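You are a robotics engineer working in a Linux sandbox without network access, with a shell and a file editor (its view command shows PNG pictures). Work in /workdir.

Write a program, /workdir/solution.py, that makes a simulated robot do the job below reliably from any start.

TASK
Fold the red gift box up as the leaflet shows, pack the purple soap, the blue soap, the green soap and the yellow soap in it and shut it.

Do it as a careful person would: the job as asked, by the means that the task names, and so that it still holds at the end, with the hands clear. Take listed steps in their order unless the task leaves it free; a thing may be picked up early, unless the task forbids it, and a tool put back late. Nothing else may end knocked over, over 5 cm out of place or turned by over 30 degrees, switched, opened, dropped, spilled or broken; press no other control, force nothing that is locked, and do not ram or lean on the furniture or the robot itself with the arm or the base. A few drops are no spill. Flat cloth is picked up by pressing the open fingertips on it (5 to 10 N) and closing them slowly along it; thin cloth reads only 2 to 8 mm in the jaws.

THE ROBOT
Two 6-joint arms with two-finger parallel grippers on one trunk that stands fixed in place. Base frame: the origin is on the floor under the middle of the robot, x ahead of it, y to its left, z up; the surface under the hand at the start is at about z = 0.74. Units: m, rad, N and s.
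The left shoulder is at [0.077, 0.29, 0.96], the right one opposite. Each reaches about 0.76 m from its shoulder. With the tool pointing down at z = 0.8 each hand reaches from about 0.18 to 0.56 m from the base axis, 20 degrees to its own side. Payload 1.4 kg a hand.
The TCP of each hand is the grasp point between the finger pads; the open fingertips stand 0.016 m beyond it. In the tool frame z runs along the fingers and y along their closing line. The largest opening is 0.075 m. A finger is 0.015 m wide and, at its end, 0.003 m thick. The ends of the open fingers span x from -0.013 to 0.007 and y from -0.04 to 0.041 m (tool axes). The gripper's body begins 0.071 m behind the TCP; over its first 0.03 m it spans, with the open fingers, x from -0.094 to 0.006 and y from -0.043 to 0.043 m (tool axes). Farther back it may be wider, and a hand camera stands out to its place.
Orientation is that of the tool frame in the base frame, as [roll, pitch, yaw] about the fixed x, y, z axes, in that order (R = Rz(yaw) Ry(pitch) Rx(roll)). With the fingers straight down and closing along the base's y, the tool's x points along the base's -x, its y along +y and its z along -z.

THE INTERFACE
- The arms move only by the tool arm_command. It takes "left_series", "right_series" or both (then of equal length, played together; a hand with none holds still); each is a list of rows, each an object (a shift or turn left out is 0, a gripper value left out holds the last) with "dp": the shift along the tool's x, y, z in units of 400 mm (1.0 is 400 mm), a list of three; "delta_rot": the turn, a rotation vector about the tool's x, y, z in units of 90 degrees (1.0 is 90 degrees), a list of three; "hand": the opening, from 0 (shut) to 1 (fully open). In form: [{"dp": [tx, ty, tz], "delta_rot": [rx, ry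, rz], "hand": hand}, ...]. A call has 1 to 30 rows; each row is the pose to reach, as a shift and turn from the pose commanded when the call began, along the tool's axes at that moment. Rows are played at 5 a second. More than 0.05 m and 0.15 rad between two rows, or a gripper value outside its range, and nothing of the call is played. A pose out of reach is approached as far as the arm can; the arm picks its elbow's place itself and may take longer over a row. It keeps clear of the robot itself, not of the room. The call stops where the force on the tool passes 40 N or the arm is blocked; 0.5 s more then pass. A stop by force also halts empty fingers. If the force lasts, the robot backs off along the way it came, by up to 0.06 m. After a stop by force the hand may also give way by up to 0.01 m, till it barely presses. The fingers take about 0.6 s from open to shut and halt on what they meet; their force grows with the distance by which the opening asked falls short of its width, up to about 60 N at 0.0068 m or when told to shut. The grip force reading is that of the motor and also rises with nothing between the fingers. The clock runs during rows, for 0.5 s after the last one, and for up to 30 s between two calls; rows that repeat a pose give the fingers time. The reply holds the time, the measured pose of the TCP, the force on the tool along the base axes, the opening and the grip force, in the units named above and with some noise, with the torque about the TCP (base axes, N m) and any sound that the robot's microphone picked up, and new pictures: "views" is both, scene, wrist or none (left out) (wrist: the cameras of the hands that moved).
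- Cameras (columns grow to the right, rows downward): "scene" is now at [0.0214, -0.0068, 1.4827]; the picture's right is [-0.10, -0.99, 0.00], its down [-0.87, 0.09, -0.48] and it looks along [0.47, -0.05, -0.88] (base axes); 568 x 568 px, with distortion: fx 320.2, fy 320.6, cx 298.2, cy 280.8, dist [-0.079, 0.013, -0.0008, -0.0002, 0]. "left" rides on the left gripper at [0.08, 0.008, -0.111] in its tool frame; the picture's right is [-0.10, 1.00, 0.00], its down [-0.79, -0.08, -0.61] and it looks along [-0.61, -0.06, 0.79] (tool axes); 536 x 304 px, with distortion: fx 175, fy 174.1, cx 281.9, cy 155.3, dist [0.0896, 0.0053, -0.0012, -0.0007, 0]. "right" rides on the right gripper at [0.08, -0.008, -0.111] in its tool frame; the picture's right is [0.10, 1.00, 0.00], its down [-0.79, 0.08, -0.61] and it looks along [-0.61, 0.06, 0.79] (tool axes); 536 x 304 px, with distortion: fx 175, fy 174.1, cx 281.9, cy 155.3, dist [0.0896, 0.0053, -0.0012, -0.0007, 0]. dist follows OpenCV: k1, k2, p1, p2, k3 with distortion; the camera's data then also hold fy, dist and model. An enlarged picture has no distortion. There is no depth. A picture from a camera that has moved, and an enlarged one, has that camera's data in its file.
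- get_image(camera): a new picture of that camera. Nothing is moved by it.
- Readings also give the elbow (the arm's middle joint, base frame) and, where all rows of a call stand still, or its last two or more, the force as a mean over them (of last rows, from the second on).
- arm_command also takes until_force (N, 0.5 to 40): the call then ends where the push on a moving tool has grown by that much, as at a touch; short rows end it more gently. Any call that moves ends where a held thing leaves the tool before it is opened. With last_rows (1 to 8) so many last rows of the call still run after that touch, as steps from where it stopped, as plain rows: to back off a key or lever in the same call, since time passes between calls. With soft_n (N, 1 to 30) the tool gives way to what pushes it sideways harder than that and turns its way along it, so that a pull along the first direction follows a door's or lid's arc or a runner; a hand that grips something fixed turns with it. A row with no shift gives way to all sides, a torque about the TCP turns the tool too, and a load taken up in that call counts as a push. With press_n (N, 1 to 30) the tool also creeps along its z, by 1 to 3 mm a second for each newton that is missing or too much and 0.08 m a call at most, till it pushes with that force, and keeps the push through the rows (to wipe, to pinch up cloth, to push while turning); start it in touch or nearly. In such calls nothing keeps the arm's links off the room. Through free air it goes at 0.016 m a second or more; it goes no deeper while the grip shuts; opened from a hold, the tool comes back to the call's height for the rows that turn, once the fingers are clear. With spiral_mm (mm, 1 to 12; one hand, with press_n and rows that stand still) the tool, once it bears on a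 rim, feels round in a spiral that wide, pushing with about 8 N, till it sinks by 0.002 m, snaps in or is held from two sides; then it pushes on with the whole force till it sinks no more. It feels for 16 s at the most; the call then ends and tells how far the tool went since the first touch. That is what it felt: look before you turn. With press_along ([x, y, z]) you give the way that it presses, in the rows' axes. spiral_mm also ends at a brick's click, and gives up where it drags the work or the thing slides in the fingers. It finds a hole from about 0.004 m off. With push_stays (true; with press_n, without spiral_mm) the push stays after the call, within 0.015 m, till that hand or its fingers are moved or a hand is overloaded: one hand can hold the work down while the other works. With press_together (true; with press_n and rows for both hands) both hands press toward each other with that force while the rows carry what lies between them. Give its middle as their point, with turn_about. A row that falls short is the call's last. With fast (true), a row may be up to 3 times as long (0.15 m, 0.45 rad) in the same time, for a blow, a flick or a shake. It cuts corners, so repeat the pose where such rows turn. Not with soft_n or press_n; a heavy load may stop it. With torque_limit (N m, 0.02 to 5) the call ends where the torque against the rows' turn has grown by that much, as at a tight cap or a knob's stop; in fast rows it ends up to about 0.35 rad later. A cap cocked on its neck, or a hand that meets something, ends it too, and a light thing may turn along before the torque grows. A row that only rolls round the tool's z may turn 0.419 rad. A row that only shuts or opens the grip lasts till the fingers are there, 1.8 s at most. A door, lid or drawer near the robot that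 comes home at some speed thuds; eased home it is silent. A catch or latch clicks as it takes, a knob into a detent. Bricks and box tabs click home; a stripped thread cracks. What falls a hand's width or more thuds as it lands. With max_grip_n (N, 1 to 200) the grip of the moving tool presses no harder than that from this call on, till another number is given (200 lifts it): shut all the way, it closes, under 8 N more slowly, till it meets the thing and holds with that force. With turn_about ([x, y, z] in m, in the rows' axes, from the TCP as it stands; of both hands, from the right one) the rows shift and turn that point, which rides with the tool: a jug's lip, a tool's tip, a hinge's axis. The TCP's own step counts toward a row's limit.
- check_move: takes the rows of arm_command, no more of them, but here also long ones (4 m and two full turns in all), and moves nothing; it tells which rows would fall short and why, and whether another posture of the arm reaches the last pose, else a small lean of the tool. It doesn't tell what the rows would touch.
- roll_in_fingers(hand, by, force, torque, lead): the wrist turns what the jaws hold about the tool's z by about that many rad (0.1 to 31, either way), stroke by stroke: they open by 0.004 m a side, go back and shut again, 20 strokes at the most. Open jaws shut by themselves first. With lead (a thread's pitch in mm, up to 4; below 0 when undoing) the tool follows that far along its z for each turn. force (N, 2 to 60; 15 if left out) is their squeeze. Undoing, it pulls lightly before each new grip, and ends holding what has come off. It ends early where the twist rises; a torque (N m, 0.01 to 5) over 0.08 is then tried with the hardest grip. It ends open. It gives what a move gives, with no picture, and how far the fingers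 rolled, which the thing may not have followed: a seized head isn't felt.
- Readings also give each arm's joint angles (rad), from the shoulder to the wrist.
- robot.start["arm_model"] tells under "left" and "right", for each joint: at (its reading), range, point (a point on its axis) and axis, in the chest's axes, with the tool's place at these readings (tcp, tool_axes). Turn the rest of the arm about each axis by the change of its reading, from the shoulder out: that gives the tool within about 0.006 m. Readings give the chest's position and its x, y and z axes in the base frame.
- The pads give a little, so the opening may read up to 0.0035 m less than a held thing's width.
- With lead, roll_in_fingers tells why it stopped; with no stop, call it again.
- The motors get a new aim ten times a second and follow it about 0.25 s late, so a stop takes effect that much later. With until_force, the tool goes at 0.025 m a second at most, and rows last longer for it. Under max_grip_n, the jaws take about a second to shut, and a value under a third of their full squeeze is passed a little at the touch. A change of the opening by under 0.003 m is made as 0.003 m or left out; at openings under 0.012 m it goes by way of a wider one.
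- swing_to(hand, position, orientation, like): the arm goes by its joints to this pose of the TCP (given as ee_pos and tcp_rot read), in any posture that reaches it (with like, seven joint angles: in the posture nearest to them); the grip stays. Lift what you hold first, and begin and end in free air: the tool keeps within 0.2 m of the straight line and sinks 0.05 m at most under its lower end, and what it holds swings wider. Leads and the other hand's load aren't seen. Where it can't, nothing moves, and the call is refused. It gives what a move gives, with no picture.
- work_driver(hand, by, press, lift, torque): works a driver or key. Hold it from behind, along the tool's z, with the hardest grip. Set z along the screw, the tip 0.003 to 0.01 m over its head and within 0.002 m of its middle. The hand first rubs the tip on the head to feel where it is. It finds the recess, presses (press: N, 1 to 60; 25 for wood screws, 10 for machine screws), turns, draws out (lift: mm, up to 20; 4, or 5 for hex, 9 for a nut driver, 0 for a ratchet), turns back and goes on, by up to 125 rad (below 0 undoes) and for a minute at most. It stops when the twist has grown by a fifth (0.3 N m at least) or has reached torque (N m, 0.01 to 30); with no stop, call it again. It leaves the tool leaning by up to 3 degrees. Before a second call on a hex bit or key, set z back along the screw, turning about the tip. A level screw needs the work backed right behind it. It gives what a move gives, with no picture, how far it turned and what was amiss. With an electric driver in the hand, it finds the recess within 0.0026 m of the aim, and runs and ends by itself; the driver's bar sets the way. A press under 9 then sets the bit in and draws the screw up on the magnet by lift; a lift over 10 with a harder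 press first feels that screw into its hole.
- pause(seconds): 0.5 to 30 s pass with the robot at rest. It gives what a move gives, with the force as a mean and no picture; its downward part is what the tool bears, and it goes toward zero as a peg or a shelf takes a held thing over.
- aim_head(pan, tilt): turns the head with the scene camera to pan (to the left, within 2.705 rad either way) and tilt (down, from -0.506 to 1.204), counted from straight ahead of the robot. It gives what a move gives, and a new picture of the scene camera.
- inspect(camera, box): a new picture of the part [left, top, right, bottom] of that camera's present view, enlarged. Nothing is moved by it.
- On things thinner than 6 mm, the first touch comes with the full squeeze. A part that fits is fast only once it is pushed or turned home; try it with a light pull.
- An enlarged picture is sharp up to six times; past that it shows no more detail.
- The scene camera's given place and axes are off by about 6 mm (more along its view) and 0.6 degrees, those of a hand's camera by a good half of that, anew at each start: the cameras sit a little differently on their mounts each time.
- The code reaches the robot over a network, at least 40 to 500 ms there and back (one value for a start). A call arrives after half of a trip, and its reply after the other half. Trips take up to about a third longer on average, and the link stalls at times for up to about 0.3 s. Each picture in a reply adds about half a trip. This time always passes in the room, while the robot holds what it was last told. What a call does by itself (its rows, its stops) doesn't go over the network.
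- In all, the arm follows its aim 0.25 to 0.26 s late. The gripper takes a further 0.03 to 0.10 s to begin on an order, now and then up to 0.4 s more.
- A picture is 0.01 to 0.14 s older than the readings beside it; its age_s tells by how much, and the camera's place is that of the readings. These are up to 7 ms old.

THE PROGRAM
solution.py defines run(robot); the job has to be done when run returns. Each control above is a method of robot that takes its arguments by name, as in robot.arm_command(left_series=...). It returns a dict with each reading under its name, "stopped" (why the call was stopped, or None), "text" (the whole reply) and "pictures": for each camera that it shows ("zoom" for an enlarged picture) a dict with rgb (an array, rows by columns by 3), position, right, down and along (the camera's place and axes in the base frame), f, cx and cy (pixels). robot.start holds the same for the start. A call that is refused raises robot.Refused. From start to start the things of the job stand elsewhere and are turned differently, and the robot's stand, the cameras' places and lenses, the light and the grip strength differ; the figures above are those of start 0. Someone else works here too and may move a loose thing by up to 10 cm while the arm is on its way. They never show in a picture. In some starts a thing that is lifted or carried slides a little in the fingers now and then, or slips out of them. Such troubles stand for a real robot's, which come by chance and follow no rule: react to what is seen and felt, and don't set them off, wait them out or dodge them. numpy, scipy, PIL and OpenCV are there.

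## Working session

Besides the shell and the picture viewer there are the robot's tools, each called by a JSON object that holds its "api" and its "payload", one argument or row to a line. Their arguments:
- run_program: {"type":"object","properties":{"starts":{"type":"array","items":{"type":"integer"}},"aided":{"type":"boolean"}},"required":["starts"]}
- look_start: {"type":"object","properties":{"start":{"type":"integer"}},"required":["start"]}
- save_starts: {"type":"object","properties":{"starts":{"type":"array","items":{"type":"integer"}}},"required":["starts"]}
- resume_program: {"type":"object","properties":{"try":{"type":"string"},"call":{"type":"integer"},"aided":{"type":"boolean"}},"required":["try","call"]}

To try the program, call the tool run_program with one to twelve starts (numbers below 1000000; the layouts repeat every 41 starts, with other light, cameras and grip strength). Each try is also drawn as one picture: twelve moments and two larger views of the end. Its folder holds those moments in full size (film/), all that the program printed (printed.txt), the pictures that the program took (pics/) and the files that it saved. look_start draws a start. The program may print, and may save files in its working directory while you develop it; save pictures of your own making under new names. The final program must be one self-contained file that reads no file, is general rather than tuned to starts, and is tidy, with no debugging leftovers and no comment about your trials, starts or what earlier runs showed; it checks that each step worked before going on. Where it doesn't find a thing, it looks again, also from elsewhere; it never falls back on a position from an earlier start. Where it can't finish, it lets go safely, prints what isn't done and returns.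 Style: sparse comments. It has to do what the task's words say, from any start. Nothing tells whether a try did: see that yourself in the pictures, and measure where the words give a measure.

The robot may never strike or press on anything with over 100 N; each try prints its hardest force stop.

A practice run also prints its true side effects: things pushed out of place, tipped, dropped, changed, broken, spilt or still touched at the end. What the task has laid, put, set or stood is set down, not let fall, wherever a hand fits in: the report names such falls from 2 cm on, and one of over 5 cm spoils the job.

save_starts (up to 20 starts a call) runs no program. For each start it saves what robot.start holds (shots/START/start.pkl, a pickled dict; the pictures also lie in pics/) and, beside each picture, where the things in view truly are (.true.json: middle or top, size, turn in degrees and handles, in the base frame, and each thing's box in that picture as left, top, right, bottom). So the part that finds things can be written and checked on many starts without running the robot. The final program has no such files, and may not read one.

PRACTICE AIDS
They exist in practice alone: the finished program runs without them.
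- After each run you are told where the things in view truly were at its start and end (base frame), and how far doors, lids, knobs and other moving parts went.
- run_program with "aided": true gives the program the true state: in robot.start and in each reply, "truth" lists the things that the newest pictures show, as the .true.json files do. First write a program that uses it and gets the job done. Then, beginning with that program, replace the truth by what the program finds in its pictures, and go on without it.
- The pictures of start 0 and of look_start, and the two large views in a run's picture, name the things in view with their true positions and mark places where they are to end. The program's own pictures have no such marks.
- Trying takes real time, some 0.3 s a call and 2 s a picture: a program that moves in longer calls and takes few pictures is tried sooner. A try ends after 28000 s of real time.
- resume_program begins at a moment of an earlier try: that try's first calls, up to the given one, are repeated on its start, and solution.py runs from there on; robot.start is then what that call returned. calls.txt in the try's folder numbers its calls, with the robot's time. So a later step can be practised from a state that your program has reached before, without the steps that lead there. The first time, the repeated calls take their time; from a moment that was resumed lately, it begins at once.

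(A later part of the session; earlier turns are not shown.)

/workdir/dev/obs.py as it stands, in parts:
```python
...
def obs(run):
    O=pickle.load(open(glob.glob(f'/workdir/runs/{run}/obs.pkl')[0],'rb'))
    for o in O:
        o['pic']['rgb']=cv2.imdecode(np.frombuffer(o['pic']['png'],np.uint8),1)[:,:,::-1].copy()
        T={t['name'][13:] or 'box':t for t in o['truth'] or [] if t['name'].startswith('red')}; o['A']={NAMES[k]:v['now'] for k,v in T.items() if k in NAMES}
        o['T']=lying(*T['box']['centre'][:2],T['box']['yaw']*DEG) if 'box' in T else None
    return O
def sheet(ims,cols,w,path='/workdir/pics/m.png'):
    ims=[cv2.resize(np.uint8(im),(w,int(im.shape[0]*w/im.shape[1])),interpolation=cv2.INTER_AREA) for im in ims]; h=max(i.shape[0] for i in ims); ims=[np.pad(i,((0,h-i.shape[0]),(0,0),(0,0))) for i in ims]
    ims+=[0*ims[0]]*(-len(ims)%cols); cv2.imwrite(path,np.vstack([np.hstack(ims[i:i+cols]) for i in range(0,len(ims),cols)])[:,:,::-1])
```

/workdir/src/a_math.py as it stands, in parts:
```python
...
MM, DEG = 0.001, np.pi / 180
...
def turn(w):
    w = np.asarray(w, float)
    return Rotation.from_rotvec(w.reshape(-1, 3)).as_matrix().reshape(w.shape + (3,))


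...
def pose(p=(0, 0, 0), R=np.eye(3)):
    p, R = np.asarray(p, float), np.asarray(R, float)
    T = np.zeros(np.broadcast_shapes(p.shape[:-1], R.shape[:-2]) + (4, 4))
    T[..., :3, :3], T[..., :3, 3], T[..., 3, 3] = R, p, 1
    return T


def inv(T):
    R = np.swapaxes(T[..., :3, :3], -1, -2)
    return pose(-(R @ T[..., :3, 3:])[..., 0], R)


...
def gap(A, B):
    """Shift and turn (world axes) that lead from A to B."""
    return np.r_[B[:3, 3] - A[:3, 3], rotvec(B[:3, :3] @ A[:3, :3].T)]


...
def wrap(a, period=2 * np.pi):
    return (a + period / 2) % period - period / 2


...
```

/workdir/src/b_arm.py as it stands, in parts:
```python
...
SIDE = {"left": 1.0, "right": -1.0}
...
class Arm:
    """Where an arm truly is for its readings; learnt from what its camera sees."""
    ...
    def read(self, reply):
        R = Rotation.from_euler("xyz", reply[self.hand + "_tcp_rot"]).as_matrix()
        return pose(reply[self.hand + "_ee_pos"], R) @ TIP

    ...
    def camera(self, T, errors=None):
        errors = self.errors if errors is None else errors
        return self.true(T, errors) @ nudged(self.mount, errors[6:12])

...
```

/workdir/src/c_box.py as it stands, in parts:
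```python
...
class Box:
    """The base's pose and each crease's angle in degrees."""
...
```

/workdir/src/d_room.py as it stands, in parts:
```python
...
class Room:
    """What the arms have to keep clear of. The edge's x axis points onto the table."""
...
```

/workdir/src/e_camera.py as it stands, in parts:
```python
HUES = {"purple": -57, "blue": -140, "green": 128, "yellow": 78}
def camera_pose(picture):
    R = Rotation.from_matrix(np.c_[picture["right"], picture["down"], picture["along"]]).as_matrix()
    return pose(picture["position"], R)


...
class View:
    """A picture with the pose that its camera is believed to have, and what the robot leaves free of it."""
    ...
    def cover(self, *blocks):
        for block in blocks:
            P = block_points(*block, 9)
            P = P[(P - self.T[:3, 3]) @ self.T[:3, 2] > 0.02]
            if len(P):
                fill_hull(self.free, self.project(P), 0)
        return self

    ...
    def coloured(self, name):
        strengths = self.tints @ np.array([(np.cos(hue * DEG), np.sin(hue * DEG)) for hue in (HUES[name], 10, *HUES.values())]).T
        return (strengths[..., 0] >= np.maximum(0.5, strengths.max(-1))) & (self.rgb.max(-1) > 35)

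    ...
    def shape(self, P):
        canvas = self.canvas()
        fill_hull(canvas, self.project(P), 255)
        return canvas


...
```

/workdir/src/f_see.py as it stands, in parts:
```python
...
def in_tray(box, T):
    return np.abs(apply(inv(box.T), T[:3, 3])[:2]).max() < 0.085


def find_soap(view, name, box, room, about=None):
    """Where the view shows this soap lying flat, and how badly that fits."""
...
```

```bash
cd /workdir; export OMP_NUM_THREADS=1 OPENBLAS_NUM_THREADS=1; cat > dev/t55.py <<'E'
exec(open('/workdir/dev/obs.py').read())
import time
def mkview(o,r):
    cam=o['camera']; pic=o['pic']
    if cam in SIDE:
        a=Arm.__new__(Arm); a.hand=cam; a.errors,a.mount=o['arm'][cam]; T=a.camera(a.read(o['reply']))
    else: T=camera_pose(pic)@o['skew']
    return View(pic,T,o['white'][cam],o['balls']).cover(*r.leaflet)
def room_of(o): r=Room(); r.__dict__.update(pickle.loads(o['room'])); return r
if __name__=='__main__':
  for run in sys.argv[1:]:
    E={'soaps':[],'hover':[]}; t=time.time()
    for o in obs(run):
        if o['tag'] not in E or not o['truth']: continue
        r=room_of(o); v=mkview(o,r); B=Box(*o['prior']); S=[(pose(t['centre'],turn([0,0,t['yaw']*DEG])),t['tilt']) for t in o['truth'] if t['name']=='soap']
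        if not S or o['T'] is None: continue
        W=B.T@inv(o['T']) if np.abs(gap(B.T,o['T'])[:2]).max()<0.008 else np.eye(4)
        for name in (HUES if o['tag']=='soaps' else [o['names']]):
            T,mf=find_soap(v,name,B,r,r.soaps[name][:3,3] if o['tag']=='hover' else None)
            if T is None: print(' ',o['n'],o['tag'],o['camera'],name,'none'); continue
            U,tilt=min(S,key=lambda U:np.linalg.norm((W@U[0])[:2,3]-T[:2,3])); e=gap(W@U,T); e=np.r_[e[:2]*1e3,wrap(e[5],np.pi)/DEG,mf]
            E[o['tag']].append(e)
            if np.hypot(*e[:2])>6 or abs(e[2])>6 or mf>0.12: print(' ',o['n'],o['tag'],o['camera'],name,e.round(2),'tilt',tilt,'tray' if in_tray(B,T) else '')
    print(run,{k:(len(v),np.median(np.abs(v),0).round(2)) for k,v in E.items() if v},'%.0fs'%(time.time()-t))
E
(python dev/t55.py 080_start1 081_start1 > /tmp/a.txt 2>&1 & python dev/t55.py 075_start26 075_start21 075_start4 > /tmp/b.txt 2>&1; wait); cat /tmp/a.txt /tmp/b.txt | cut -c1-170
```

```text
  565 soaps scene blue [-3.4  -5.57 -7.85  0.16] tilt 0 
  565 soaps scene green [-4.09 -4.51  0.2   0.19] tilt 0 
  565 soaps scene yellow [-4.58 -6.7  -4.23  0.16] tilt 0 
  595 soaps scene blue [-6.71 -3.67  3.65  0.28] tilt 0 
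  595 soaps scene green [-4.23 -3.87 -0.59  0.19] tilt 0 
  595 soaps scene yellow [-4.64 -5.31 -2.07  0.16] tilt 0 
  628 soaps scene blue [-1.97 -0.09  2.09  0.35] tilt 0 
  628 soaps scene green [-2.43 -1.22 -1.7   0.18] tilt 0 
  628 soaps scene yellow [-3.04 -1.13 -0.87  0.17] tilt 0 
  653 soaps scene blue [-6.46 -3.01  4.82  0.31] tilt 0 
  653 soaps scene green [-4.19 -5.8  -1.25  0.18] tilt 0 
  653 soaps scene yellow [-4.39 -5.52 -1.51  0.18] tilt 0 
  678 soaps scene blue [-4.73 -4.74  1.73  0.24] tilt 0 
  678 soaps scene green [-3.8  -5.23 -0.52  0.19] tilt 0 
  678 soaps scene yellow [-4.3  -5.95 -2.5   0.17] tilt 0 
  681 hover left purple none
  683 soaps scene blue [-3.45 -4.78 -3.93  0.26] tilt 0 
  683 soaps scene green [-3.46 -7.06 -2.31  0.15] tilt 0 
  683 soaps scene yellow [-4.04 -5.09 -0.9   0.16] tilt 0 
  686 hover left purple [1.05 3.04 2.66 0.16] tilt 0 
  692 soaps scene purple [  8.72  -3.78 -47.27   0.29] tilt 0 tray
  692 soaps scene blue [-6.33 -6.09  1.89  0.26] tilt 0 
  692 soaps scene green [-4.49 -5.52  1.53  0.19] tilt 0 
  692 soaps scene yellow [-4.25 -5.74  1.08  0.17] tilt 0 
  695 hover left green [-5.37  1.43 -3.87  0.16] tilt 0 
  701 soaps scene purple [  8.    -4.26 -45.8    0.24] tilt 0 tray
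  701 soaps scene blue [-6.06 -4.24  6.16  0.28] tilt 0 
  701 soaps scene green [-6.76 -9.21 -9.6   0.44] tilt 0 tray
  701 soaps scene yellow [-3.36 -5.2   1.75  0.18] tilt 0 
  710 soaps scene purple [  6.69  -1.4  -10.83   0.26] tilt 0 tray
  710 soaps scene blue [-7.49 -5.76  1.6   0.26] tilt 0 
  710 soaps scene green [ -5.32  -6.94 -11.18   0.26] tilt 0 tray
  710 soaps scene yellow [-4.82 -4.54  2.31  0.26] tilt 0 tray
  711 soaps scene purple [10.53  9.06 19.46  0.75] tilt 0 tray
  711 soaps scene blue none
  711 soaps scene green [ -7.6  -11.94   8.97   0.53] tilt 0 tray
  711 soaps scene yellow [-7.01 -8.65 16.87  0.47] tilt 0 tray
  712 soaps scene purple [ 7.02 -1.87 -9.26  0.29] tilt 0 tray
  712 soaps scene blue [-8.11 -4.07 -1.78  0.2 ] tilt 0 
  712 soaps scene green [ -4.87  -5.4  -21.79   0.3 ] tilt 0 tray
  712 soaps scene yellow [-4.15 -4.08  4.22  0.26] tilt 0 tray
  721 soaps scene purple [  6.29  -1.49 -10.93   0.28] tilt 0 tray
  721 soaps scene blue [-4.78 -6.69 -1.74  0.28] tilt 0 
  721 soaps scene green [ -6.68  -6.07 -18.56   0.31] tilt 0 tray
  721 soaps scene yellow [-5.17 -5.98  4.16  0.27] tilt 0 tray
  722 soaps scene purple [ 9.48 10.58 20.02  0.82] tilt 0 tray
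  722 soaps scene blue none
  722 soaps scene green [ -6.68 -10.88   8.37   0.54] tilt 0 tray
  722 soaps scene yellow [ -7.42 -10.2   18.38   0.48] tilt 0 tray
  723 soaps scene purple [  9.38  -3.07 -45.33   0.3 ] tilt 0 tray
  723 soaps scene blue [-8.95 -3.49  1.28  0.24] tilt 0 
  723 soaps scene green [ -4.91  -5.81 -10.94   0.28] tilt 0 tray
  723 soaps scene yellow [-4.45 -4.73  4.4   0.24] tilt 0 tray
  732 soaps scene purple [  7.98   0.03 -19.37   0.28] tilt 0 tray
  732 soaps scene blue [14.9   0.14  7.58  0.72] tilt 90 
  732 soaps scene green [-5.73 -7.64 -8.99  0.49] tilt 0 tray
  732 soaps scene yellow [-5.51 -5.81  3.84  0.31] tilt 0 tray
  733 soaps scene purple [ 6.79 14.1  30.94  0.93] tilt 0 tray
  733 soaps scene blue [12.   -0.15 25.49  1.17] tilt 90 
  733 soaps scene green [ -7.75 -10.43 -10.03   0.49] tilt 0 tray
  733 soaps scene yellow [-7.17 -9.01 16.25  0.46] tilt 0 tray
  734 soaps scene purple [ 5.48 -1.66 -9.62  0.3 ] tilt 0 tray
  734 soaps scene blue [14.33  0.31  7.44  0.64] tilt 90 
  734 soaps scene green [ -6.71  -6.71 -15.2    0.25] tilt 0 tray
  734 soaps scene yellow [-5.17 -4.74  2.    0.26] tilt 0 tray
  735 soaps left purple none
  735 soaps left blue [  7.95  -3.86 -26.19   0.49] tilt 90 
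  735 soaps left green none
  735 soaps left yellow [-9.45  5.68  7.04  0.02] tilt 0 tray
  737 soaps left purple [ 19.26  -1.61 -12.02   2.42] tilt 0 tray
  737 soaps left blue [ 24.27 -27.61 -30.54   0.47] tilt 90 
  737 soaps left green [  0.76 -27.88 -17.8    2.39] tilt 0 tray
  737 soaps left yellow [-7.84 -3.28  1.14  0.07] tilt 0 tray
  747 soaps scene purple [  6.87  -0.68 -10.67   0.28] tilt 0 tray
  747 soaps scene blue [16.    1.97 16.54  0.73] tilt 90 
  747 soaps scene green [ -5.82  -4.99 -21.99   0.29] tilt 0 tray
  747 soaps scene yellow [-5.72 -6.14  9.47  0.31] tilt 0 tray
  748 soaps scene purple [  3.77   3.44 -12.68   0.16] tilt 0 tray
  748 soaps scene blue [12.33 -1.6  29.06  1.2 ] tilt 90 
  748 soaps scene green [ -7.64 -10.25 -10.47   0.49] tilt 0 tray
  748 soaps scene yellow [ -7.25 -10.32  17.4    0.43] tilt 0 tray
  749 soaps scene purple [  8.97  -3.01 -44.4    0.29] tilt 0 tray
  749 soaps scene blue [13.88  2.34 23.04  0.67] tilt 90 
  749 soaps scene green [ -5.08  -5.26 -17.4    0.3 ] tilt 0 tray
  749 soaps scene yellow [-4.48 -4.65  2.03  0.24] tilt 0 tray
  750 soaps left purple none
  750 soaps left blue none
  750 soaps left green none
  750 soaps left yellow none
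  752 soaps left purple [ -0.08  20.69 -14.49   0.05] tilt 0 tray
  752 soaps left blue [ 20.88 -13.74 -28.93   0.46] tilt 90 
  752 soaps left yellow [-5.54  8.47  5.87  0.02] tilt 0 tray
  756 hover left blue [ 14.75 -13.85 -14.49   0.32] tilt 90 
  760 soaps scene purple [  7.83  -3.68 -45.04   0.26] tilt 0 tray
  760 soaps scene blue [ 6.76 -2.54 24.57  0.36] tilt 90 
  760 soaps scene green [-8.35 -9.22 -9.86  0.36] tilt 0 tray
  760 soaps scene yellow [-5.51 -6.94  8.44  0.33] tilt 0 tray
  761 soaps scene purple [ 9.26  9.56 19.7   0.79] tilt 0 tray
  761 soaps scene blue [ 4.97 -3.82 32.5   0.35] tilt 90 
  761 soaps scene green [-10.39 -11.83  -5.44   0.47] tilt 0 tray
  761 soaps scene yellow [-7.21 -9.56 14.31  0.45] tilt 0 tray
  762 soaps scene purple [  7.13  -4.17 -45.57   0.28] tilt 0 tray
  762 soaps scene blue [ 5.83 -2.03 24.91  0.35] tilt 90 
  762 soaps scene green [ -8.14  -6.99 -11.27   0.26] tilt 0 tray
  762 soaps scene yellow [-4.36 -5.52  1.94  0.26] tilt 0 tray
  765 hover left blue [11.45  5.12 23.12  0.17] tilt 90 
  769 soaps scene purple [  6.92  -1.98 -16.84   0.24] tilt 0 tray
  769 soaps scene blue [ 7.05 -2.98 21.95  0.32] tilt 90 
  769 soaps scene green [ -6.17  -7.35 -18.13   0.28] tilt 0 tray
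  769 soaps scene yellow [-5.47 -6.84  4.43  0.29] tilt 0 tray
  770 soaps scene purple [ 9.91  6.61 21.28  0.86] tilt 0 tray
  770 soaps scene blue [10.91 -2.63 30.96  0.8 ] tilt 90 
  770 soaps scene green [ -7.46 -12.36  -9.6    0.45] tilt 0 tray
  770 soaps scene yellow [ -8.59 -10.2   16.28   0.43] tilt 0 tray
  771 soaps scene purple [  9.    -4.   -43.76   0.29] tilt 0 tray
  771 soaps scene blue [10.1  -2.89 18.81  0.33] tilt 90 
  771 soaps scene green [ -6.73  -7.62 -11.19   0.22] tilt 0 tray
  771 soaps scene yellow [-4.78 -5.17  2.94  0.25] tilt 0 tray
  774 hover left blue [20.51  8.5  20.67  0.41] tilt 90 
  778 soaps scene purple [  7.73  -0.13 -18.17   0.26] tilt 0 tray
  778 soaps scene blue [ 9.98 -0.56 24.18  0.55] tilt 90 
  778 soaps scene green [ -6.84  -8.55 -15.79   0.3 ] tilt 0 tray
  778 soaps scene yellow [-6.25 -6.4  10.52  0.33] tilt 0 tray
  779 soaps scene purple [ 9.95  9.04 19.74  0.87] tilt 0 tray
  779 soaps scene blue [13.1  -0.95 29.52  1.16] tilt 90 
  779 soaps scene green [ -7.48 -12.57  -9.93   0.47] tilt 0 tray
  779 soaps scene yellow [ -7.94 -10.82  17.71   0.47] tilt 0 tray
  780 soaps scene purple [  8.85  -3.24 -44.53   0.28] tilt 0 tray
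  780 soaps scene blue [14.67  0.49 20.89  0.5 ] tilt 90 
  780 soaps scene green [ -6.42  -7.01 -16.45   0.25] tilt 0 tray
  780 soaps scene yellow [-5.02 -4.4   3.36  0.26] tilt 0 tray
  781 soaps left purple [-6.87  7.89 -0.32  0.  ] tilt 0 tray
  781 soaps left blue [  9.43  -7.42 -27.67   0.49] tilt 90 
  781 soaps left green [-1.24  1.02  1.4   0.16] tilt 0 tray
  781 soaps left yellow [  4.23 -18.5  -23.48   0.15] tilt 0 tray
  783 soaps left purple [-7.1   7.5  -2.73  0.01] tilt 0 tray
  783 soaps left blue [41.61  6.36 13.39  1.61] tilt 90 
  783 soaps left green [-14.1   -3.78  -5.72   0.78] tilt 0 tray
  783 soaps left yellow [-10.24  -7.18  27.04   0.43] tilt 0 tray
  787 hover left blue [34.11 14.42 16.87  0.34] tilt 90 
  789 soaps scene purple [ 6.38 -0.57 -9.91  0.27] tilt 0 tray
  789 soaps scene blue [13.08  0.13 21.31  0.55] tilt 90 
  789 soaps scene green [ -5.37  -7.75 -20.48   0.43] tilt 0 tray
  789 soaps scene yellow [-5.92 -6.23  5.93  0.34] tilt 0 tray
  790 soaps scene purple [11.81  8.82 19.97  0.87] tilt 0 tray
  790 soaps scene blue [11.3  -1.56 28.61  1.13] tilt 90 
  790 soaps scene green [ -7.25  -9.6  -10.62   0.54] tilt 0 tray
  790 soaps scene yellow [ -7.61 -10.89   9.19   0.45] tilt 0 tray
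  791 soaps scene purple [  6.77  -0.53 -16.34   0.29] tilt 0 tray
  791 soaps scene blue [13.91  1.17 20.38  0.5 ] tilt 90 
  791 soaps scene green [ -6.77  -6.89 -16.24   0.24] tilt 0 tray
  791 soaps scene yellow [-5.18 -4.37  3.22  0.24] tilt 0 tray
  792 soaps left purple [-6.54  6.24  1.34  0.  ] tilt 0 tray
  792 soaps left blue [  8.16  -7.72 -28.04   0.52] tilt 90 
  792 soaps left yellow [  9.94 -21.53 -26.78   0.13] tilt 0 tray
  794 soaps left purple [16.29  5.46 16.05  1.06] tilt 0 tray
  794 soaps left blue [40.72  0.65  1.44  1.11] tilt 90 
  798 hover left blue [35.88 14.29 16.25  0.31] tilt 90 
  800 soaps scene purple [  6.98  -0.84 -17.08   0.26] tilt 0 tray
  800 soaps scene blue [13.72  0.32 21.58  0.53] tilt 90 
  800 soaps scene green [ -6.66  -7.34 -15.05   0.24] tilt 0 tray
  800 soaps scene yellow [-5.3  -4.98  4.22  0.28] tilt 0 tray
  801 soaps scene purple [11.66  8.68 19.94  0.87] tilt 0 tray
  801 soaps scene blue [13.54  0.26 27.51  1.19] tilt 90 
  801 soaps scene green [ -7.73 -12.65 -10.2    0.42] tilt 0 tray
  801 soaps scene yellow [-8.56 -8.65 15.73  0.44] tilt 0 tray
  802 soaps scene purple [ 5.29 -1.62 -9.29  0.29] tilt 0 tray
  802 soaps scene blue [13.64  0.57 21.31  0.52] tilt 90 
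  802 soaps scene green [ -6.91  -7.28 -16.53   0.24] tilt 0 tray
  802 soaps scene yellow [-5.14 -4.41  3.    0.25] tilt 0 tray
  803 soaps left purple [-7.14  7.2  -0.24  0.01] tilt 0 tray
  803 soaps left blue [ 14.22 -11.54 -28.16   0.51] tilt 90 
  803 soaps left green [-0.66 -1.96  1.03  0.15] tilt 0 tray
  803 soaps left yellow [ 10.65 -27.51 -23.23   0.13] tilt 0 tray
  805 soaps left purple none
  805 soaps left blue [ 13.18  -9.9  -17.24   0.68] tilt 90 
  805 soaps left green none
  809 hover left blue [34.9  11.14 15.06  0.41] tilt 90 
  811 soaps scene purple [  7.5   -0.33 -17.44   0.27] tilt 0 tray
  811 soaps scene blue [14.31  0.7  21.05  0.54] tilt 90 
  811 soaps scene green [-5.95 -6.59 -9.41  0.28] tilt 0 tray
  811 soaps scene yellow [-5.54 -5.75  5.82  0.3 ] tilt 0 tray
  812 soaps scene purple [ 7.87  7.74 12.22  0.77] tilt 0 tray
  812 soaps scene blue [12.55 -1.36 16.55  1.08] tilt 90 
  812 soaps scene green [ -6.95 -12.75  -9.8    0.42] tilt 0 tray
  812 soaps scene yellow [ -9.18 -10.09  15.06   0.44] tilt 0 tray
  813 soaps scene purple [  7.32  -0.25 -18.01   0.29] tilt 0 tray
  813 soaps scene blue [14.58  0.5  21.31  0.48] tilt 90 
  813 soaps scene green [ -6.11  -6.56 -17.26   0.29] tilt 0 tray
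  813 soaps scene yellow [-5.42 -4.4   3.11  0.26] tilt 0 tray
  814 soaps left purple none
  814 soaps left blue [  7.69 -21.1   -5.51   0.13] tilt 90 
  814 soaps left green none
  814 soaps left yellow [-11.67  20.5  -47.67   0.24] tilt 0 tray
  816 soaps left purple [18.67  3.06 12.78  0.76] tilt 0 tray
  816 soaps left blue [ 14.83  -2.42 -14.07   0.77] tilt 90 
  816 soaps left yellow [  6.95 -15.65 -23.75   0.12] tilt 0 tray
  820 hover left blue [29.43 13.25 15.15  0.43] tilt 90 
  822 soaps scene purple [  7.27   0.02 -16.77   0.26] tilt 0 tray
  822 soaps scene blue [13.5   0.67 20.41  0.56] tilt 90 
  822 soaps scene green [-5.73 -8.67 -8.87  0.38] tilt 0 tray
  822 soaps scene yellow [-5.68 -5.02  1.02  0.27] tilt 0 tray
  823 soaps scene purple [ 9.68  9.57 22.04  0.72] tilt 0 tray
  823 soaps scene blue [12.54 -1.18 16.59  1.08] tilt 90 
  823 soaps scene green [ -7.42 -12.27  -9.76   0.45] tilt 0 tray
  823 soaps scene yellow [ -7.85 -10.01  -5.11   0.42] tilt 0 tray
  824 soaps scene purple [  5.56  -1.44 -10.36   0.3 ] tilt 0 tray
  824 soaps scene blue [14.74  1.39 20.96  0.51] tilt 90 
  824 soaps scene green [ -5.56  -6.92 -12.87   0.24] tilt 0 tray
  824 soaps scene yellow [-5.05 -4.45  2.36  0.24] tilt 0 tray
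  825 soaps left purple [-5.48  6.96  1.67  0.  ] tilt 0 tray
  825 soaps left blue [ 11.58  -6.63 -25.61   0.51] tilt 90 
  825 soaps left green [-0.43  1.3   0.7   0.17] tilt 0 tray
  825 soaps left yellow [  6.29 -17.01 -28.74   0.12] tilt 0 tray
  827 soaps left purple [ 4.71 -0.25  0.94  0.13] tilt 0 tray
  827 soaps left blue [22.69 -8.22 -9.15  0.89] tilt 90 
  827 soaps left green none
  831 hover left blue [34.45  9.61 13.91  0.46] tilt 90 
  833 soaps scene purple [  9.03  -2.49 -44.05   0.27] tilt 0 tray
  833 soaps scene blue [12.14 -0.94 12.7   0.54] tilt 90 
  833 soaps scene green [ -6.29  -7.37 -16.62   0.29] tilt 0 tray
  833 soaps scene yellow [-6.09 -5.98  5.6   0.35] tilt 0 tray
  834 soaps scene purple [ 9.93  7.84 21.65  0.86] tilt 0 tray
  834 soaps scene blue [11.33 -1.52 28.65  1.13] tilt 90 
  834 soaps scene green [ -7.46 -12.53 -10.16   0.44] tilt 0 tray
  834 soaps scene yellow [ -9.22 -10.02  15.12   0.44] tilt 0 tray
  835 soaps scene purple [  8.53  -3.46 -44.91   0.29] tilt 0 tray
  835 soaps scene blue [11.14  0.66 24.52  0.51] tilt 90 
  835 soaps scene green [ -5.9   -6.35 -16.88   0.26] tilt 0 tray
  835 soaps scene yellow [-5.23 -4.22  3.28  0.25] tilt 0 tray
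  836 soaps left purple none
  836 soaps left blue [  7.66 -21.91  -6.89   0.1 ] tilt 90 
  836 soaps left green none
  836 soaps left yellow [-16.68  24.19 -65.17   0.22] tilt 0 tray
  838 soaps left purple none
  838 soaps left blue [ 66.35 -41.27 -34.22   1.38] tilt 90 
  838 soaps left green none
  838 soaps left yellow none
  842 hover left blue [41.24 17.69 15.31  0.42] tilt 90 
  844 soaps scene purple [  7.45  -0.35 -17.16   0.26] tilt 0 tray
  844 soaps scene blue [13.38  0.2  21.31  0.52] tilt 90 
  844 soaps scene green [ -5.84  -7.48 -20.7    0.38] tilt 0 tray
  844 soaps scene yellow [-5.25 -4.62  4.57  0.26] tilt 0 tray
  845 soaps scene purple [ 9.92 10.   20.67  0.81] tilt 0 tray
  845 soaps scene blue [12.99 -0.42 29.65  1.16] tilt 90 
  845 soaps scene green [ -6.91 -12.65  -9.79   0.42] tilt 0 tray
  845 soaps scene yellow [-7.64 -9.58 15.55  0.42] tilt 0 tray
  846 soaps scene purple [  8.72  -3.23 -44.42   0.28] tilt 0 tray
  846 soaps scene blue [14.92  1.06 20.9   0.51] tilt 90 
  846 soaps scene green [ -6.29  -7.28 -16.17   0.26] tilt 0 tray
  846 soaps scene yellow [-5.16 -5.26  3.97  0.29] tilt 0 tray
  847 soaps left purple [-5.24  7.98  1.54  0.  ] tilt 0 tray
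< truncated lines 253-761 >
... 1.65  0.01] tilt 0 
  11 soaps scene yellow [-12.53   7.53  -0.52   0.2 ] tilt 0 
  60 hover right green [-7.41 15.87 -6.5   0.15] tilt 0 
  67 soaps scene purple [-14.22  -3.74 -30.54   0.72] tilt 0 
  67 soaps scene blue [-19.16  15.63   8.93   1.48] tilt 0 
  67 soaps scene green [-3.89 11.87  1.41  0.02] tilt 0 
  67 soaps scene yellow [-13.86   5.4    4.26   0.3 ] tilt 0 
  68 soaps scene purple [ -8.46   1.46 -17.2    1.05] tilt 0 
  68 soaps scene blue [-43.57   6.74   9.69  15.61] tilt 0 
  68 soaps scene green [-4.21 11.64  4.74  0.02] tilt 0 
  68 soaps scene yellow [-12.5    2.36  13.74   0.33] tilt 0 
  69 soaps scene purple none
  69 soaps scene blue [-12.6   14.31   6.72   0.22] tilt 0 
  69 soaps scene green none
  69 soaps scene yellow [-12.56  10.71   2.14   0.23] tilt 0 
  71 hover left yellow [-19.    16.84  -2.45   0.34] tilt 0 
  77 soaps scene purple [-13.03   2.16 -26.72   0.36] tilt 0 
  77 soaps scene blue [-17.91  16.45  10.48   1.55] tilt 0 
  77 soaps scene green [-4.43 11.68 -0.06  0.01] tilt 0 
  77 soaps scene yellow [-11.64   9.87   3.92   0.21] tilt 0 
  78 soaps scene purple [ -9.05   1.38 -25.94   0.89] tilt 0 
  78 soaps scene blue [-43.57   6.74   9.69  15.61] tilt 0 
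  78 soaps scene green [-4.59 11.02  2.2   0.02] tilt 0 
  78 soaps scene yellow [-12.49   7.99   1.87   0.17] tilt 0 
  79 soaps scene purple none
  79 soaps scene blue [-12.65  14.33   6.88   0.22] tilt 0 
  79 soaps scene green none
  79 soaps scene yellow none
  128 soaps scene purple [-11.82   3.6  -18.14   0.36] tilt 0 
  128 soaps scene blue [-19.22  17.17  21.63   1.52] tilt 0 
  128 soaps scene green [-3.83 11.59  1.44  0.02] tilt 0 
  128 soaps scene yellow [-11.7    9.31   3.75   0.21] tilt 0 
  129 soaps scene purple [-10.14   2.39 -19.12   0.91] tilt 0 
  129 soaps scene blue [-44.31   6.7   11.39  12.2 ] tilt 0 
  129 soaps scene green [-2.59 11.63  2.67  0.02] tilt 0 
  129 soaps scene yellow [-12.93   7.74   2.62   0.17] tilt 0 
  130 soaps scene purple none
  130 soaps scene blue [-12.62  14.45   6.63   0.22] tilt 0 
  130 soaps scene green none
  130 soaps scene yellow none
  132 hover left blue [-17.5   26.85  24.34   0.66] tilt 0 
  138 soaps scene purple [-9.77 12.31  1.06  0.04] tilt 0 
  138 soaps scene blue [-27.39   5.31   0.9    1.02] tilt 0 
  138 soaps scene green [-3.09 12.19  0.88  0.01] tilt 0 
  138 soaps scene yellow [-9.56  9.74  1.13  0.17] tilt 0 
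  139 soaps scene purple [ -9.23   1.49 -26.53   1.08] tilt 0 
  139 soaps scene blue [-30.6    3.36  16.57   1.41] tilt 0 
  139 soaps scene green [-2.96 11.75  4.67  0.02] tilt 0 
  139 soaps scene yellow [-13.17   8.04   2.91   0.14] tilt 0 
  140 soaps scene purple none
  140 soaps scene blue [-21.31   8.18   0.19   0.4 ] tilt 0 
  140 soaps scene green none
  140 soaps scene yellow none
  179 soaps scene purple [-9.49 12.55  1.19  0.05] tilt 0 
  179 soaps scene blue [-23.52   4.8  -12.8    0.71] tilt 0 
  179 soaps scene green [-3.05 12.43  1.08  0.01] tilt 0 
  179 soaps scene yellow [-12.43  10.33   2.51   0.15] tilt 0 
  180 soaps scene purple [ -7.09   2.94 -19.05   0.94] tilt 0 
  180 soaps scene blue [-27.8    4.55  -0.72   1.27] tilt 0 
  180 soaps scene green [-3.49 12.09  3.53  0.01] tilt 0 
  180 soaps scene yellow [-12.7    8.77   3.02   0.16] tilt 0 
  181 soaps scene purple none
  181 soaps scene blue [-21.84   8.19   0.75   0.39] tilt 0 
  181 soaps scene green none
  181 soaps scene yellow none
  200 soaps scene purple [-9.52 12.42  1.87  0.04] tilt 0 
  200 soaps scene blue [-23.81   6.01   1.73   0.71] tilt 0 
  200 soaps scene green [-2.64 12.22 -2.02  0.01] tilt 0 
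  200 soaps scene yellow [-12.06   9.87   1.72   0.15] tilt 0 
  201 soaps scene purple [ -6.66   3.14 -18.91   1.08] tilt 0 
  201 soaps scene blue [-31.11   3.35   0.11   1.45] tilt 0 
  201 soaps scene green [-3.39 12.66  4.13  0.02] tilt 0 
  201 soaps scene yellow [-12.7    8.77   3.02   0.16] tilt 0 
  202 soaps scene purple none
  202 soaps scene blue [-20.75   8.22  11.18   0.4 ] tilt 0 
  202 soaps scene green none
  202 soaps scene yellow none
  221 soaps scene purple [-9.05 12.25  2.08  0.05] tilt 0 
  221 soaps scene blue [-23.52   4.8  -12.8    0.71] tilt 0 
  221 soaps scene green [-3.06 12.36 -0.39  0.01] tilt 0 
  221 soaps scene yellow [-10.87  10.35   2.24   0.15] tilt 0 
  222 soaps scene purple [-10.14   2.39 -19.13   0.93] tilt 0 
  222 soaps scene blue [-31.11   3.35   0.11   1.45] tilt 0 
  222 soaps scene green [-3.79 12.06  0.8   0.02] tilt 0 
  222 soaps scene yellow [-12.93   7.74   2.62   0.17] tilt 0 
  223 soaps scene purple none
  223 soaps scene blue [-21.48   8.21   0.02   0.4 ] tilt 0 
  223 soaps scene green none
  223 soaps scene yellow none
  236 soaps scene purple [-9.15 12.14 -0.47  0.05] tilt 0 
  236 soaps scene blue [-23.12   4.98 -13.61   0.77] tilt 0 
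  236 soaps scene green [-3.25 11.84  0.62  0.01] tilt 0 
  236 soaps scene yellow [-12.7   10.52   1.53   0.15] tilt 0 
  237 soaps scene purple [ -9.79   2.42 -18.96   0.97] tilt 0 
  237 soaps scene blue [-31.64   4.75  17.55   1.35] tilt 0 
  237 soaps scene green [-4.08 11.81  1.86  0.02] tilt 0 
  237 soaps scene yellow [-13.66   8.31   2.07   0.17] tilt 0 
  238 soaps scene purple none
  238 soaps scene blue [-21.98   8.16   0.94   0.38] tilt 0 
  238 soaps scene green none
  238 soaps scene yellow none
  251 soaps scene purple [-9.21 12.46 -0.21  0.04] tilt 0 
  251 soaps scene blue [-24.45   6.13   1.58   0.69] tilt 0 
  251 soaps scene green [-2.82 12.19  0.56  0.01] tilt 0 
  251 soaps scene yellow [-12.85  10.42  -0.71   0.14] tilt 0 
  252 soaps scene purple [ -7.97   1.49 -17.08   1.05] tilt 0 
  252 soaps scene blue [-31.67   3.04   0.82   1.42] tilt 0 
  252 soaps scene green [-2.59 11.63  2.67  0.02] tilt 0 
  252 soaps scene yellow [-12.8    9.18   3.59   0.14] tilt 0 
  253 soaps scene purple none
  253 soaps scene blue [-21.62   8.2    0.29   0.39] tilt 0 
  253 soaps scene green none
  253 soaps scene yellow none
  266 soaps scene purple [-9.97 11.89  3.5   0.06] tilt 0 
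  266 soaps scene blue [-23.12   4.98 -13.61   0.77] tilt 0 
  266 soaps scene green [-3.05 12.43  1.08  0.01] tilt 0 
  266 soaps scene yellow [-11.35  10.8   -0.32   0.13] tilt 0 
  267 soaps scene purple [ -9.1    2.21 -27.88   0.86] tilt 0 
  267 soaps scene blue [-31.67   3.04   0.82   1.42] tilt 0 
  267 soaps scene green [-3.49 12.09  3.53  0.01] tilt 0 
  267 soaps scene yellow [-13.04   9.59   2.96   0.15] tilt 0 
  268 soaps scene purple none
  268 soaps scene blue [-21.76   8.22   0.23   0.39] tilt 0 
  268 soaps scene green none
  268 soaps scene yellow none
  281 soaps scene purple [-8.78 12.29  2.18  0.07] tilt 0 
  281 soaps scene blue [-23.58   5.16 -13.71   0.79] tilt 0 
  281 soaps scene green [-3.15 12.62  0.44  0.01] tilt 0 
  281 soaps scene yellow [-11.56  10.89   1.06   0.14] tilt 0 
  282 soaps scene purple [ -6.77   3.94 -19.53   0.9 ] tilt 0 
  282 soaps scene blue [-31.11   3.35   0.11   1.45] tilt 0 
  282 soaps scene green [-3.49 12.09  3.53  0.01] tilt 0 
  282 soaps scene yellow [-12.8    9.18   3.59   0.14] tilt 0 
  283 soaps scene purple none
  283 soaps scene blue [-21.5    8.49   0.13   0.4 ] tilt 0 
  283 soaps scene green none
  283 soaps scene yellow none
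  296 soaps scene purple [-9.15 12.14 -0.47  0.05] tilt 0 
  296 soaps scene blue [-23.52   4.8  -12.8    0.71] tilt 0 
  296 soaps scene green [-3.36 12.31  0.96  0.01] tilt 0 
  296 soaps scene yellow [-11.92   9.81   1.27   0.14] tilt 0 
  297 soaps scene purple [ -7.85   2.45 -26.88   1.03] tilt 0 
  297 soaps scene blue [-30.6    3.36  16.57   1.41] tilt 0 
  297 soaps scene green [-4.61 12.56  1.73  0.01] tilt 0 
  297 soaps scene yellow [-15.6    8.63  -2.05   0.17] tilt 0 
  298 soaps scene purple none
  298 soaps scene blue [-21.33   8.43  -0.84   0.4 ] tilt 0 
  298 soaps scene green none
  298 soaps scene yellow none
  311 soaps scene purple [-9.14 12.12 -1.1   0.04] tilt 0 
  311 soaps scene blue [-24.44   5.75   1.11   0.7 ] tilt 0 
  311 soaps scene green [-3.27 12.08  0.3   0.01] tilt 0 
  311 soaps scene yellow [-11.46  12.86  -6.5    0.08] tilt 0 
  312 soaps scene purple [ -9.1    2.21 -27.88   0.86] tilt 0 
  312 soaps scene blue [-31.11   3.35   0.11   1.45] tilt 0 
  312 soaps scene green [-3.94 11.66  0.57  0.02] tilt 0 
  312 soaps scene yellow [-15.18   8.33   4.53   0.16] tilt 0 
  313 soaps scene purple none
  313 soaps scene blue [-21.56   8.15  -0.5    0.39] tilt 0 
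  313 soaps scene green none
  313 soaps scene yellow none
  326 soaps scene purple [-9.05 13.04  1.56  0.05] tilt 0 
  326 soaps scene blue [-26.34   7.12 -13.22   0.77] tilt 0 
  326 soaps scene green [-3.32 12.32  0.7   0.01] tilt 0 
  326 soaps scene yellow [-12.72  11.35  -0.41   0.15] tilt 0 
  327 soaps scene purple [ -7.85   2.45 -26.88   1.03] tilt 0 
  327 soaps scene blue [-31.11   3.35   0.11   1.45] tilt 0 
  327 soaps scene green [-3.33 11.47  2.53  0.02] tilt 0 
  327 soaps scene yellow [-13.12   8.9    2.89   0.16] tilt 0 
  328 soaps scene purple none
  328 soaps scene blue [-22.16   8.39   0.51   0.4 ] tilt 0 
  328 soaps scene green none
  328 soaps scene yellow none
  341 soaps scene purple [-9.58 13.24 -0.29  0.02] tilt 0 
  341 soaps scene blue [-22.06   6.26   2.5    0.68] tilt 0 
  341 soaps scene green [-2.78 12.39  0.54  0.01] tilt 0 
  341 soaps scene yellow [-12.27  11.52  -2.67   0.09] tilt 0 
  342 soaps scene purple [ -9.05   1.38 -25.94   0.89] tilt 0 
  342 soaps scene blue [-31.11   3.35   0.11   1.45] tilt 0 
  342 soaps scene green [-2.66 12.16  1.01  0.02] tilt 0 
  342 soaps scene yellow [-14.7    8.43   4.59   0.15] tilt 0 
  343 soaps scene purple none
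  343 soaps scene blue [-21.48   8.27  -0.17   0.4 ] tilt 0 
  343 soaps scene green none
  343 soaps scene yellow none
  356 soaps scene purple [-9.46 12.79  1.    0.04] tilt 0 
  356 soaps scene blue [-23.52   4.8  -12.8    0.71] tilt 0 
  356 soaps scene green [-2.82 12.13 -0.1   0.01] tilt 0 
  356 soaps scene yellow [-12.43  12.4   -3.1    0.08] tilt 0 
  357 soaps scene purple [ -5.77   1.96 -26.4    0.93] tilt 0 
  357 soaps scene blue [-31.11   3.35   0.11   1.45] tilt 0 
  357 soaps scene green [-3.39 12.66  4.13  0.02] tilt 0 
  357 soaps scene yellow [-14.7    8.43   4.59   0.15] tilt 0 
  358 soaps scene purple none
  358 soaps scene blue [-21.82   8.     1.51   0.4 ] tilt 0 
  358 soaps scene green none
  358 soaps scene yellow none
075_start21 {'soaps': (153, array([12.43,  8.63,  2.5 ,  0.21])), 'hover': (3, array([17.5 , 16.84,  6.5 ,  0.34]))} 35s
  10 soaps scene purple [ 4.51  8.36 17.88  0.36] tilt 0 
  10 soaps scene blue [-7.49  0.01  9.54  0.83] tilt 0 
  10 soaps scene green [ 1.86 -3.69  2.25  0.49] tilt 0 
  10 soaps scene yellow [6.73 3.62 0.17 0.08] tilt 0 
  11 soaps scene purple [7.45 2.3  0.04 0.03] tilt 0 
  11 soaps scene blue [-2.44  1.21  6.53  0.45] tilt 0 
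  11 soaps scene green [ 4.56 -2.02  4.42  0.38] tilt 0 
  11 soaps scene yellow [ 9.31  2.44 -1.35  0.02] tilt 0 
  59 hover left green [10.34  7.95 -3.55  0.09] tilt 0 
  65 soaps scene purple [7.21 2.39 0.18 0.03] tilt 0 
  65 soaps scene blue [-3.51  1.54  8.3   0.44] tilt 0 
  65 soaps scene green [ 5.23 -1.68  3.54  0.22] tilt 0 
  65 soaps scene yellow [ 8.47  2.79 -0.13  0.02] tilt 0 
  67 hover left yellow [11.08  9.36  2.93  0.04] tilt 0 
  73 soaps scene purple [ 7.8   2.89 -0.44  0.03] tilt 0 
  73 soaps scene blue [-2.89  1.43  8.11  0.39] tilt 0 
  73 soaps scene green [ 6.94 -1.11  0.52  0.19] tilt 0 
  73 soaps scene yellow [ 8.35  1.94 -0.92  0.01] tilt 0 
  109 soaps scene purple [7.97 3.28 0.53 0.03] tilt 0 
  109 soaps scene blue [-2.7   1.65  7.54  0.38] tilt 0 
  109 soaps scene green [ 6.64 -1.19  0.24  0.2 ] tilt 0 
  109 soaps scene yellow [ 8.56  2.12 -0.09  0.01] tilt 0 
  144 soaps scene purple [7.79 3.35 1.04 0.03] tilt 0 
  144 soaps scene blue [-2.84  1.52  8.48  0.38] tilt 0 
  144 soaps scene green [ 7.05 -1.21  0.25  0.2 ] tilt 0 
  144 soaps scene yellow [ 8.12  2.01 -0.62  0.01] tilt 0 
  190 soaps scene purple [7.96 3.13 0.27 0.04] tilt 0 
  190 soaps scene blue [-2.82  1.5   7.91  0.38] tilt 0 
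  190 soaps scene green [ 6.51 -1.05 -0.14  0.2 ] tilt 0 
  190 soaps scene yellow [ 8.52  2.03 -0.45  0.01] tilt 0 
  210 soaps scene purple [ 8.03  3.02 -0.09  0.03] tilt 0 
  210 soaps scene blue [-2.88  1.48  8.39  0.38] tilt 0 
  210 soaps scene green [ 6.52 -1.5  -1.99  0.2 ] tilt 0 
  210 soaps scene yellow [ 8.5   1.91 -0.48  0.01] tilt 0 
  245 soaps scene purple [ 7.95  3.   -0.36  0.03] tilt 0 
  245 soaps scene blue [-2.91  1.53  7.5   0.37] tilt 0 
  245 soaps scene green [ 7.21 -0.92 -0.26  0.2 ] tilt 0 
  245 soaps scene yellow [ 8.56  2.36 -0.1   0.01] tilt 0 
  259 soaps scene purple [ 7.92  2.95 -0.06  0.03] tilt 0 
  259 soaps scene blue [-2.77  1.66  7.6   0.38] tilt 0 
  259 soaps scene green [ 6.93 -0.81  0.08  0.19] tilt 0 
  259 soaps scene yellow [ 8.39  2.21 -0.82  0.01] tilt 0 
  273 soaps scene purple [ 7.71  2.76 -0.9   0.04] tilt 0 
  273 soaps scene blue [-2.9   1.05  7.64  0.38] tilt 0 
  273 soaps scene green [ 6.67 -1.3   0.67  0.18] tilt 0 
  273 soaps scene yellow [ 8.52  2.02 -0.31  0.  ] tilt 0 
  287 soaps scene purple [ 7.89  2.98 -0.2   0.04] tilt 0 
  287 soaps scene blue [-2.9   1.05  7.64  0.38] tilt 0 
  287 soaps scene green [ 6.56 -1.34  0.68  0.19] tilt 0 
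  287 soaps scene yellow [ 8.52  2.28 -0.72  0.01] tilt 0 
  300 soaps scene purple [7.98 3.3  0.43 0.04] tilt 0 
  300 soaps scene blue [-2.82  1.5   7.91  0.38] tilt 0 
  300 soaps scene green [ 6.35 -1.29  0.38  0.2 ] tilt 0 
  300 soaps scene yellow [ 8.37  2.07 -0.83  0.01] tilt 0 
  314 soaps scene purple [ 7.96  2.93 -0.54  0.04] tilt 0 
  314 soaps scene blue [-2.77  1.66  7.6   0.38] tilt 0 
  314 soaps scene green [ 6.65 -1.3   0.83  0.19] tilt 0 
  314 soaps scene yellow [ 8.38  2.19 -0.7   0.01] tilt 0 
  328 soaps scene purple [ 7.95  2.93 -0.09  0.03] tilt 0 
  328 soaps scene blue [-3.    1.34  7.68  0.38] tilt 0 
  328 soaps scene green [ 6.73 -0.95  0.18  0.19] tilt 0 
  328 soaps scene yellow [ 8.21  2.05 -0.91  0.01] tilt 0 
  344 soaps scene purple [7.98 3.   0.05 0.03] tilt 0 
  344 soaps scene blue [-2.85  1.43  8.3   0.38] tilt 0 
  344 soaps scene green [ 6.81 -1.38 -1.16  0.19] tilt 0 
  344 soaps scene yellow [ 8.24  2.08 -0.23  0.01] tilt 0 
  358 soaps scene purple [ 7.99  2.85 -0.02  0.03] tilt 0 
  358 soaps scene blue [-2.91  1.05  7.64  0.38] tilt 0 
  358 soaps scene green [ 7.06 -1.19  1.12  0.19] tilt 0 
  358 soaps scene yellow [ 8.03  2.06 -1.02  0.01] tilt 0 
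  372 soaps scene purple [7.77 3.29 1.25 0.03] tilt 0 
  372 soaps scene blue [-2.9   1.05  7.64  0.38] tilt 0 
  372 soaps scene green [ 6.78 -1.08 -0.23  0.19] tilt 0 
  372 soaps scene yellow [ 8.21  1.98 -0.85  0.01] tilt 0 
075_start4 {'soaps': (72, array([7.14, 1.96, 0.77, 0.19])), 'hover': (2, array([10.71,  8.66,  3.24,  0.07]))} 8s
```

```bash
cd /workdir; export OMP_NUM_THREADS=1 OPENBLAS_NUM_THREADS=1
cat > dev/t56.py <<'E'
import sys; A=sys.argv[1:]; sys.argv=sys.argv[:1]
exec(open('/workdir/dev/t55.py').read().split("if __name__")[0])
ims=[]; C={'purple':(200,0,255),'blue':(0,80,255),'green':(0,255,0),'yellow':(255,255,0)}
for a in A:
    run,ns=a.split(':'); O=obs(run)
    for n in ns.split(','):
        o=[o for o in O if o['n']==int(n)][0]; r=room_of(o); v=mkview(o,r); m=o['pic']['rgb']//3
        M=np.zeros(m.shape[:2],bool)
        for k in HUES: m[v.coloured(k)&(v.free>0)]=C[k]; M|=v.coloured(k)&(v.free>0)
        ims+=[o['pic']['rgb'],m]
sheet(ims,4,380)
E
python dev/t56.py 080_start1:653,710,752 075_start21:128 075_start4:109,67
```

```text
(no output)
```

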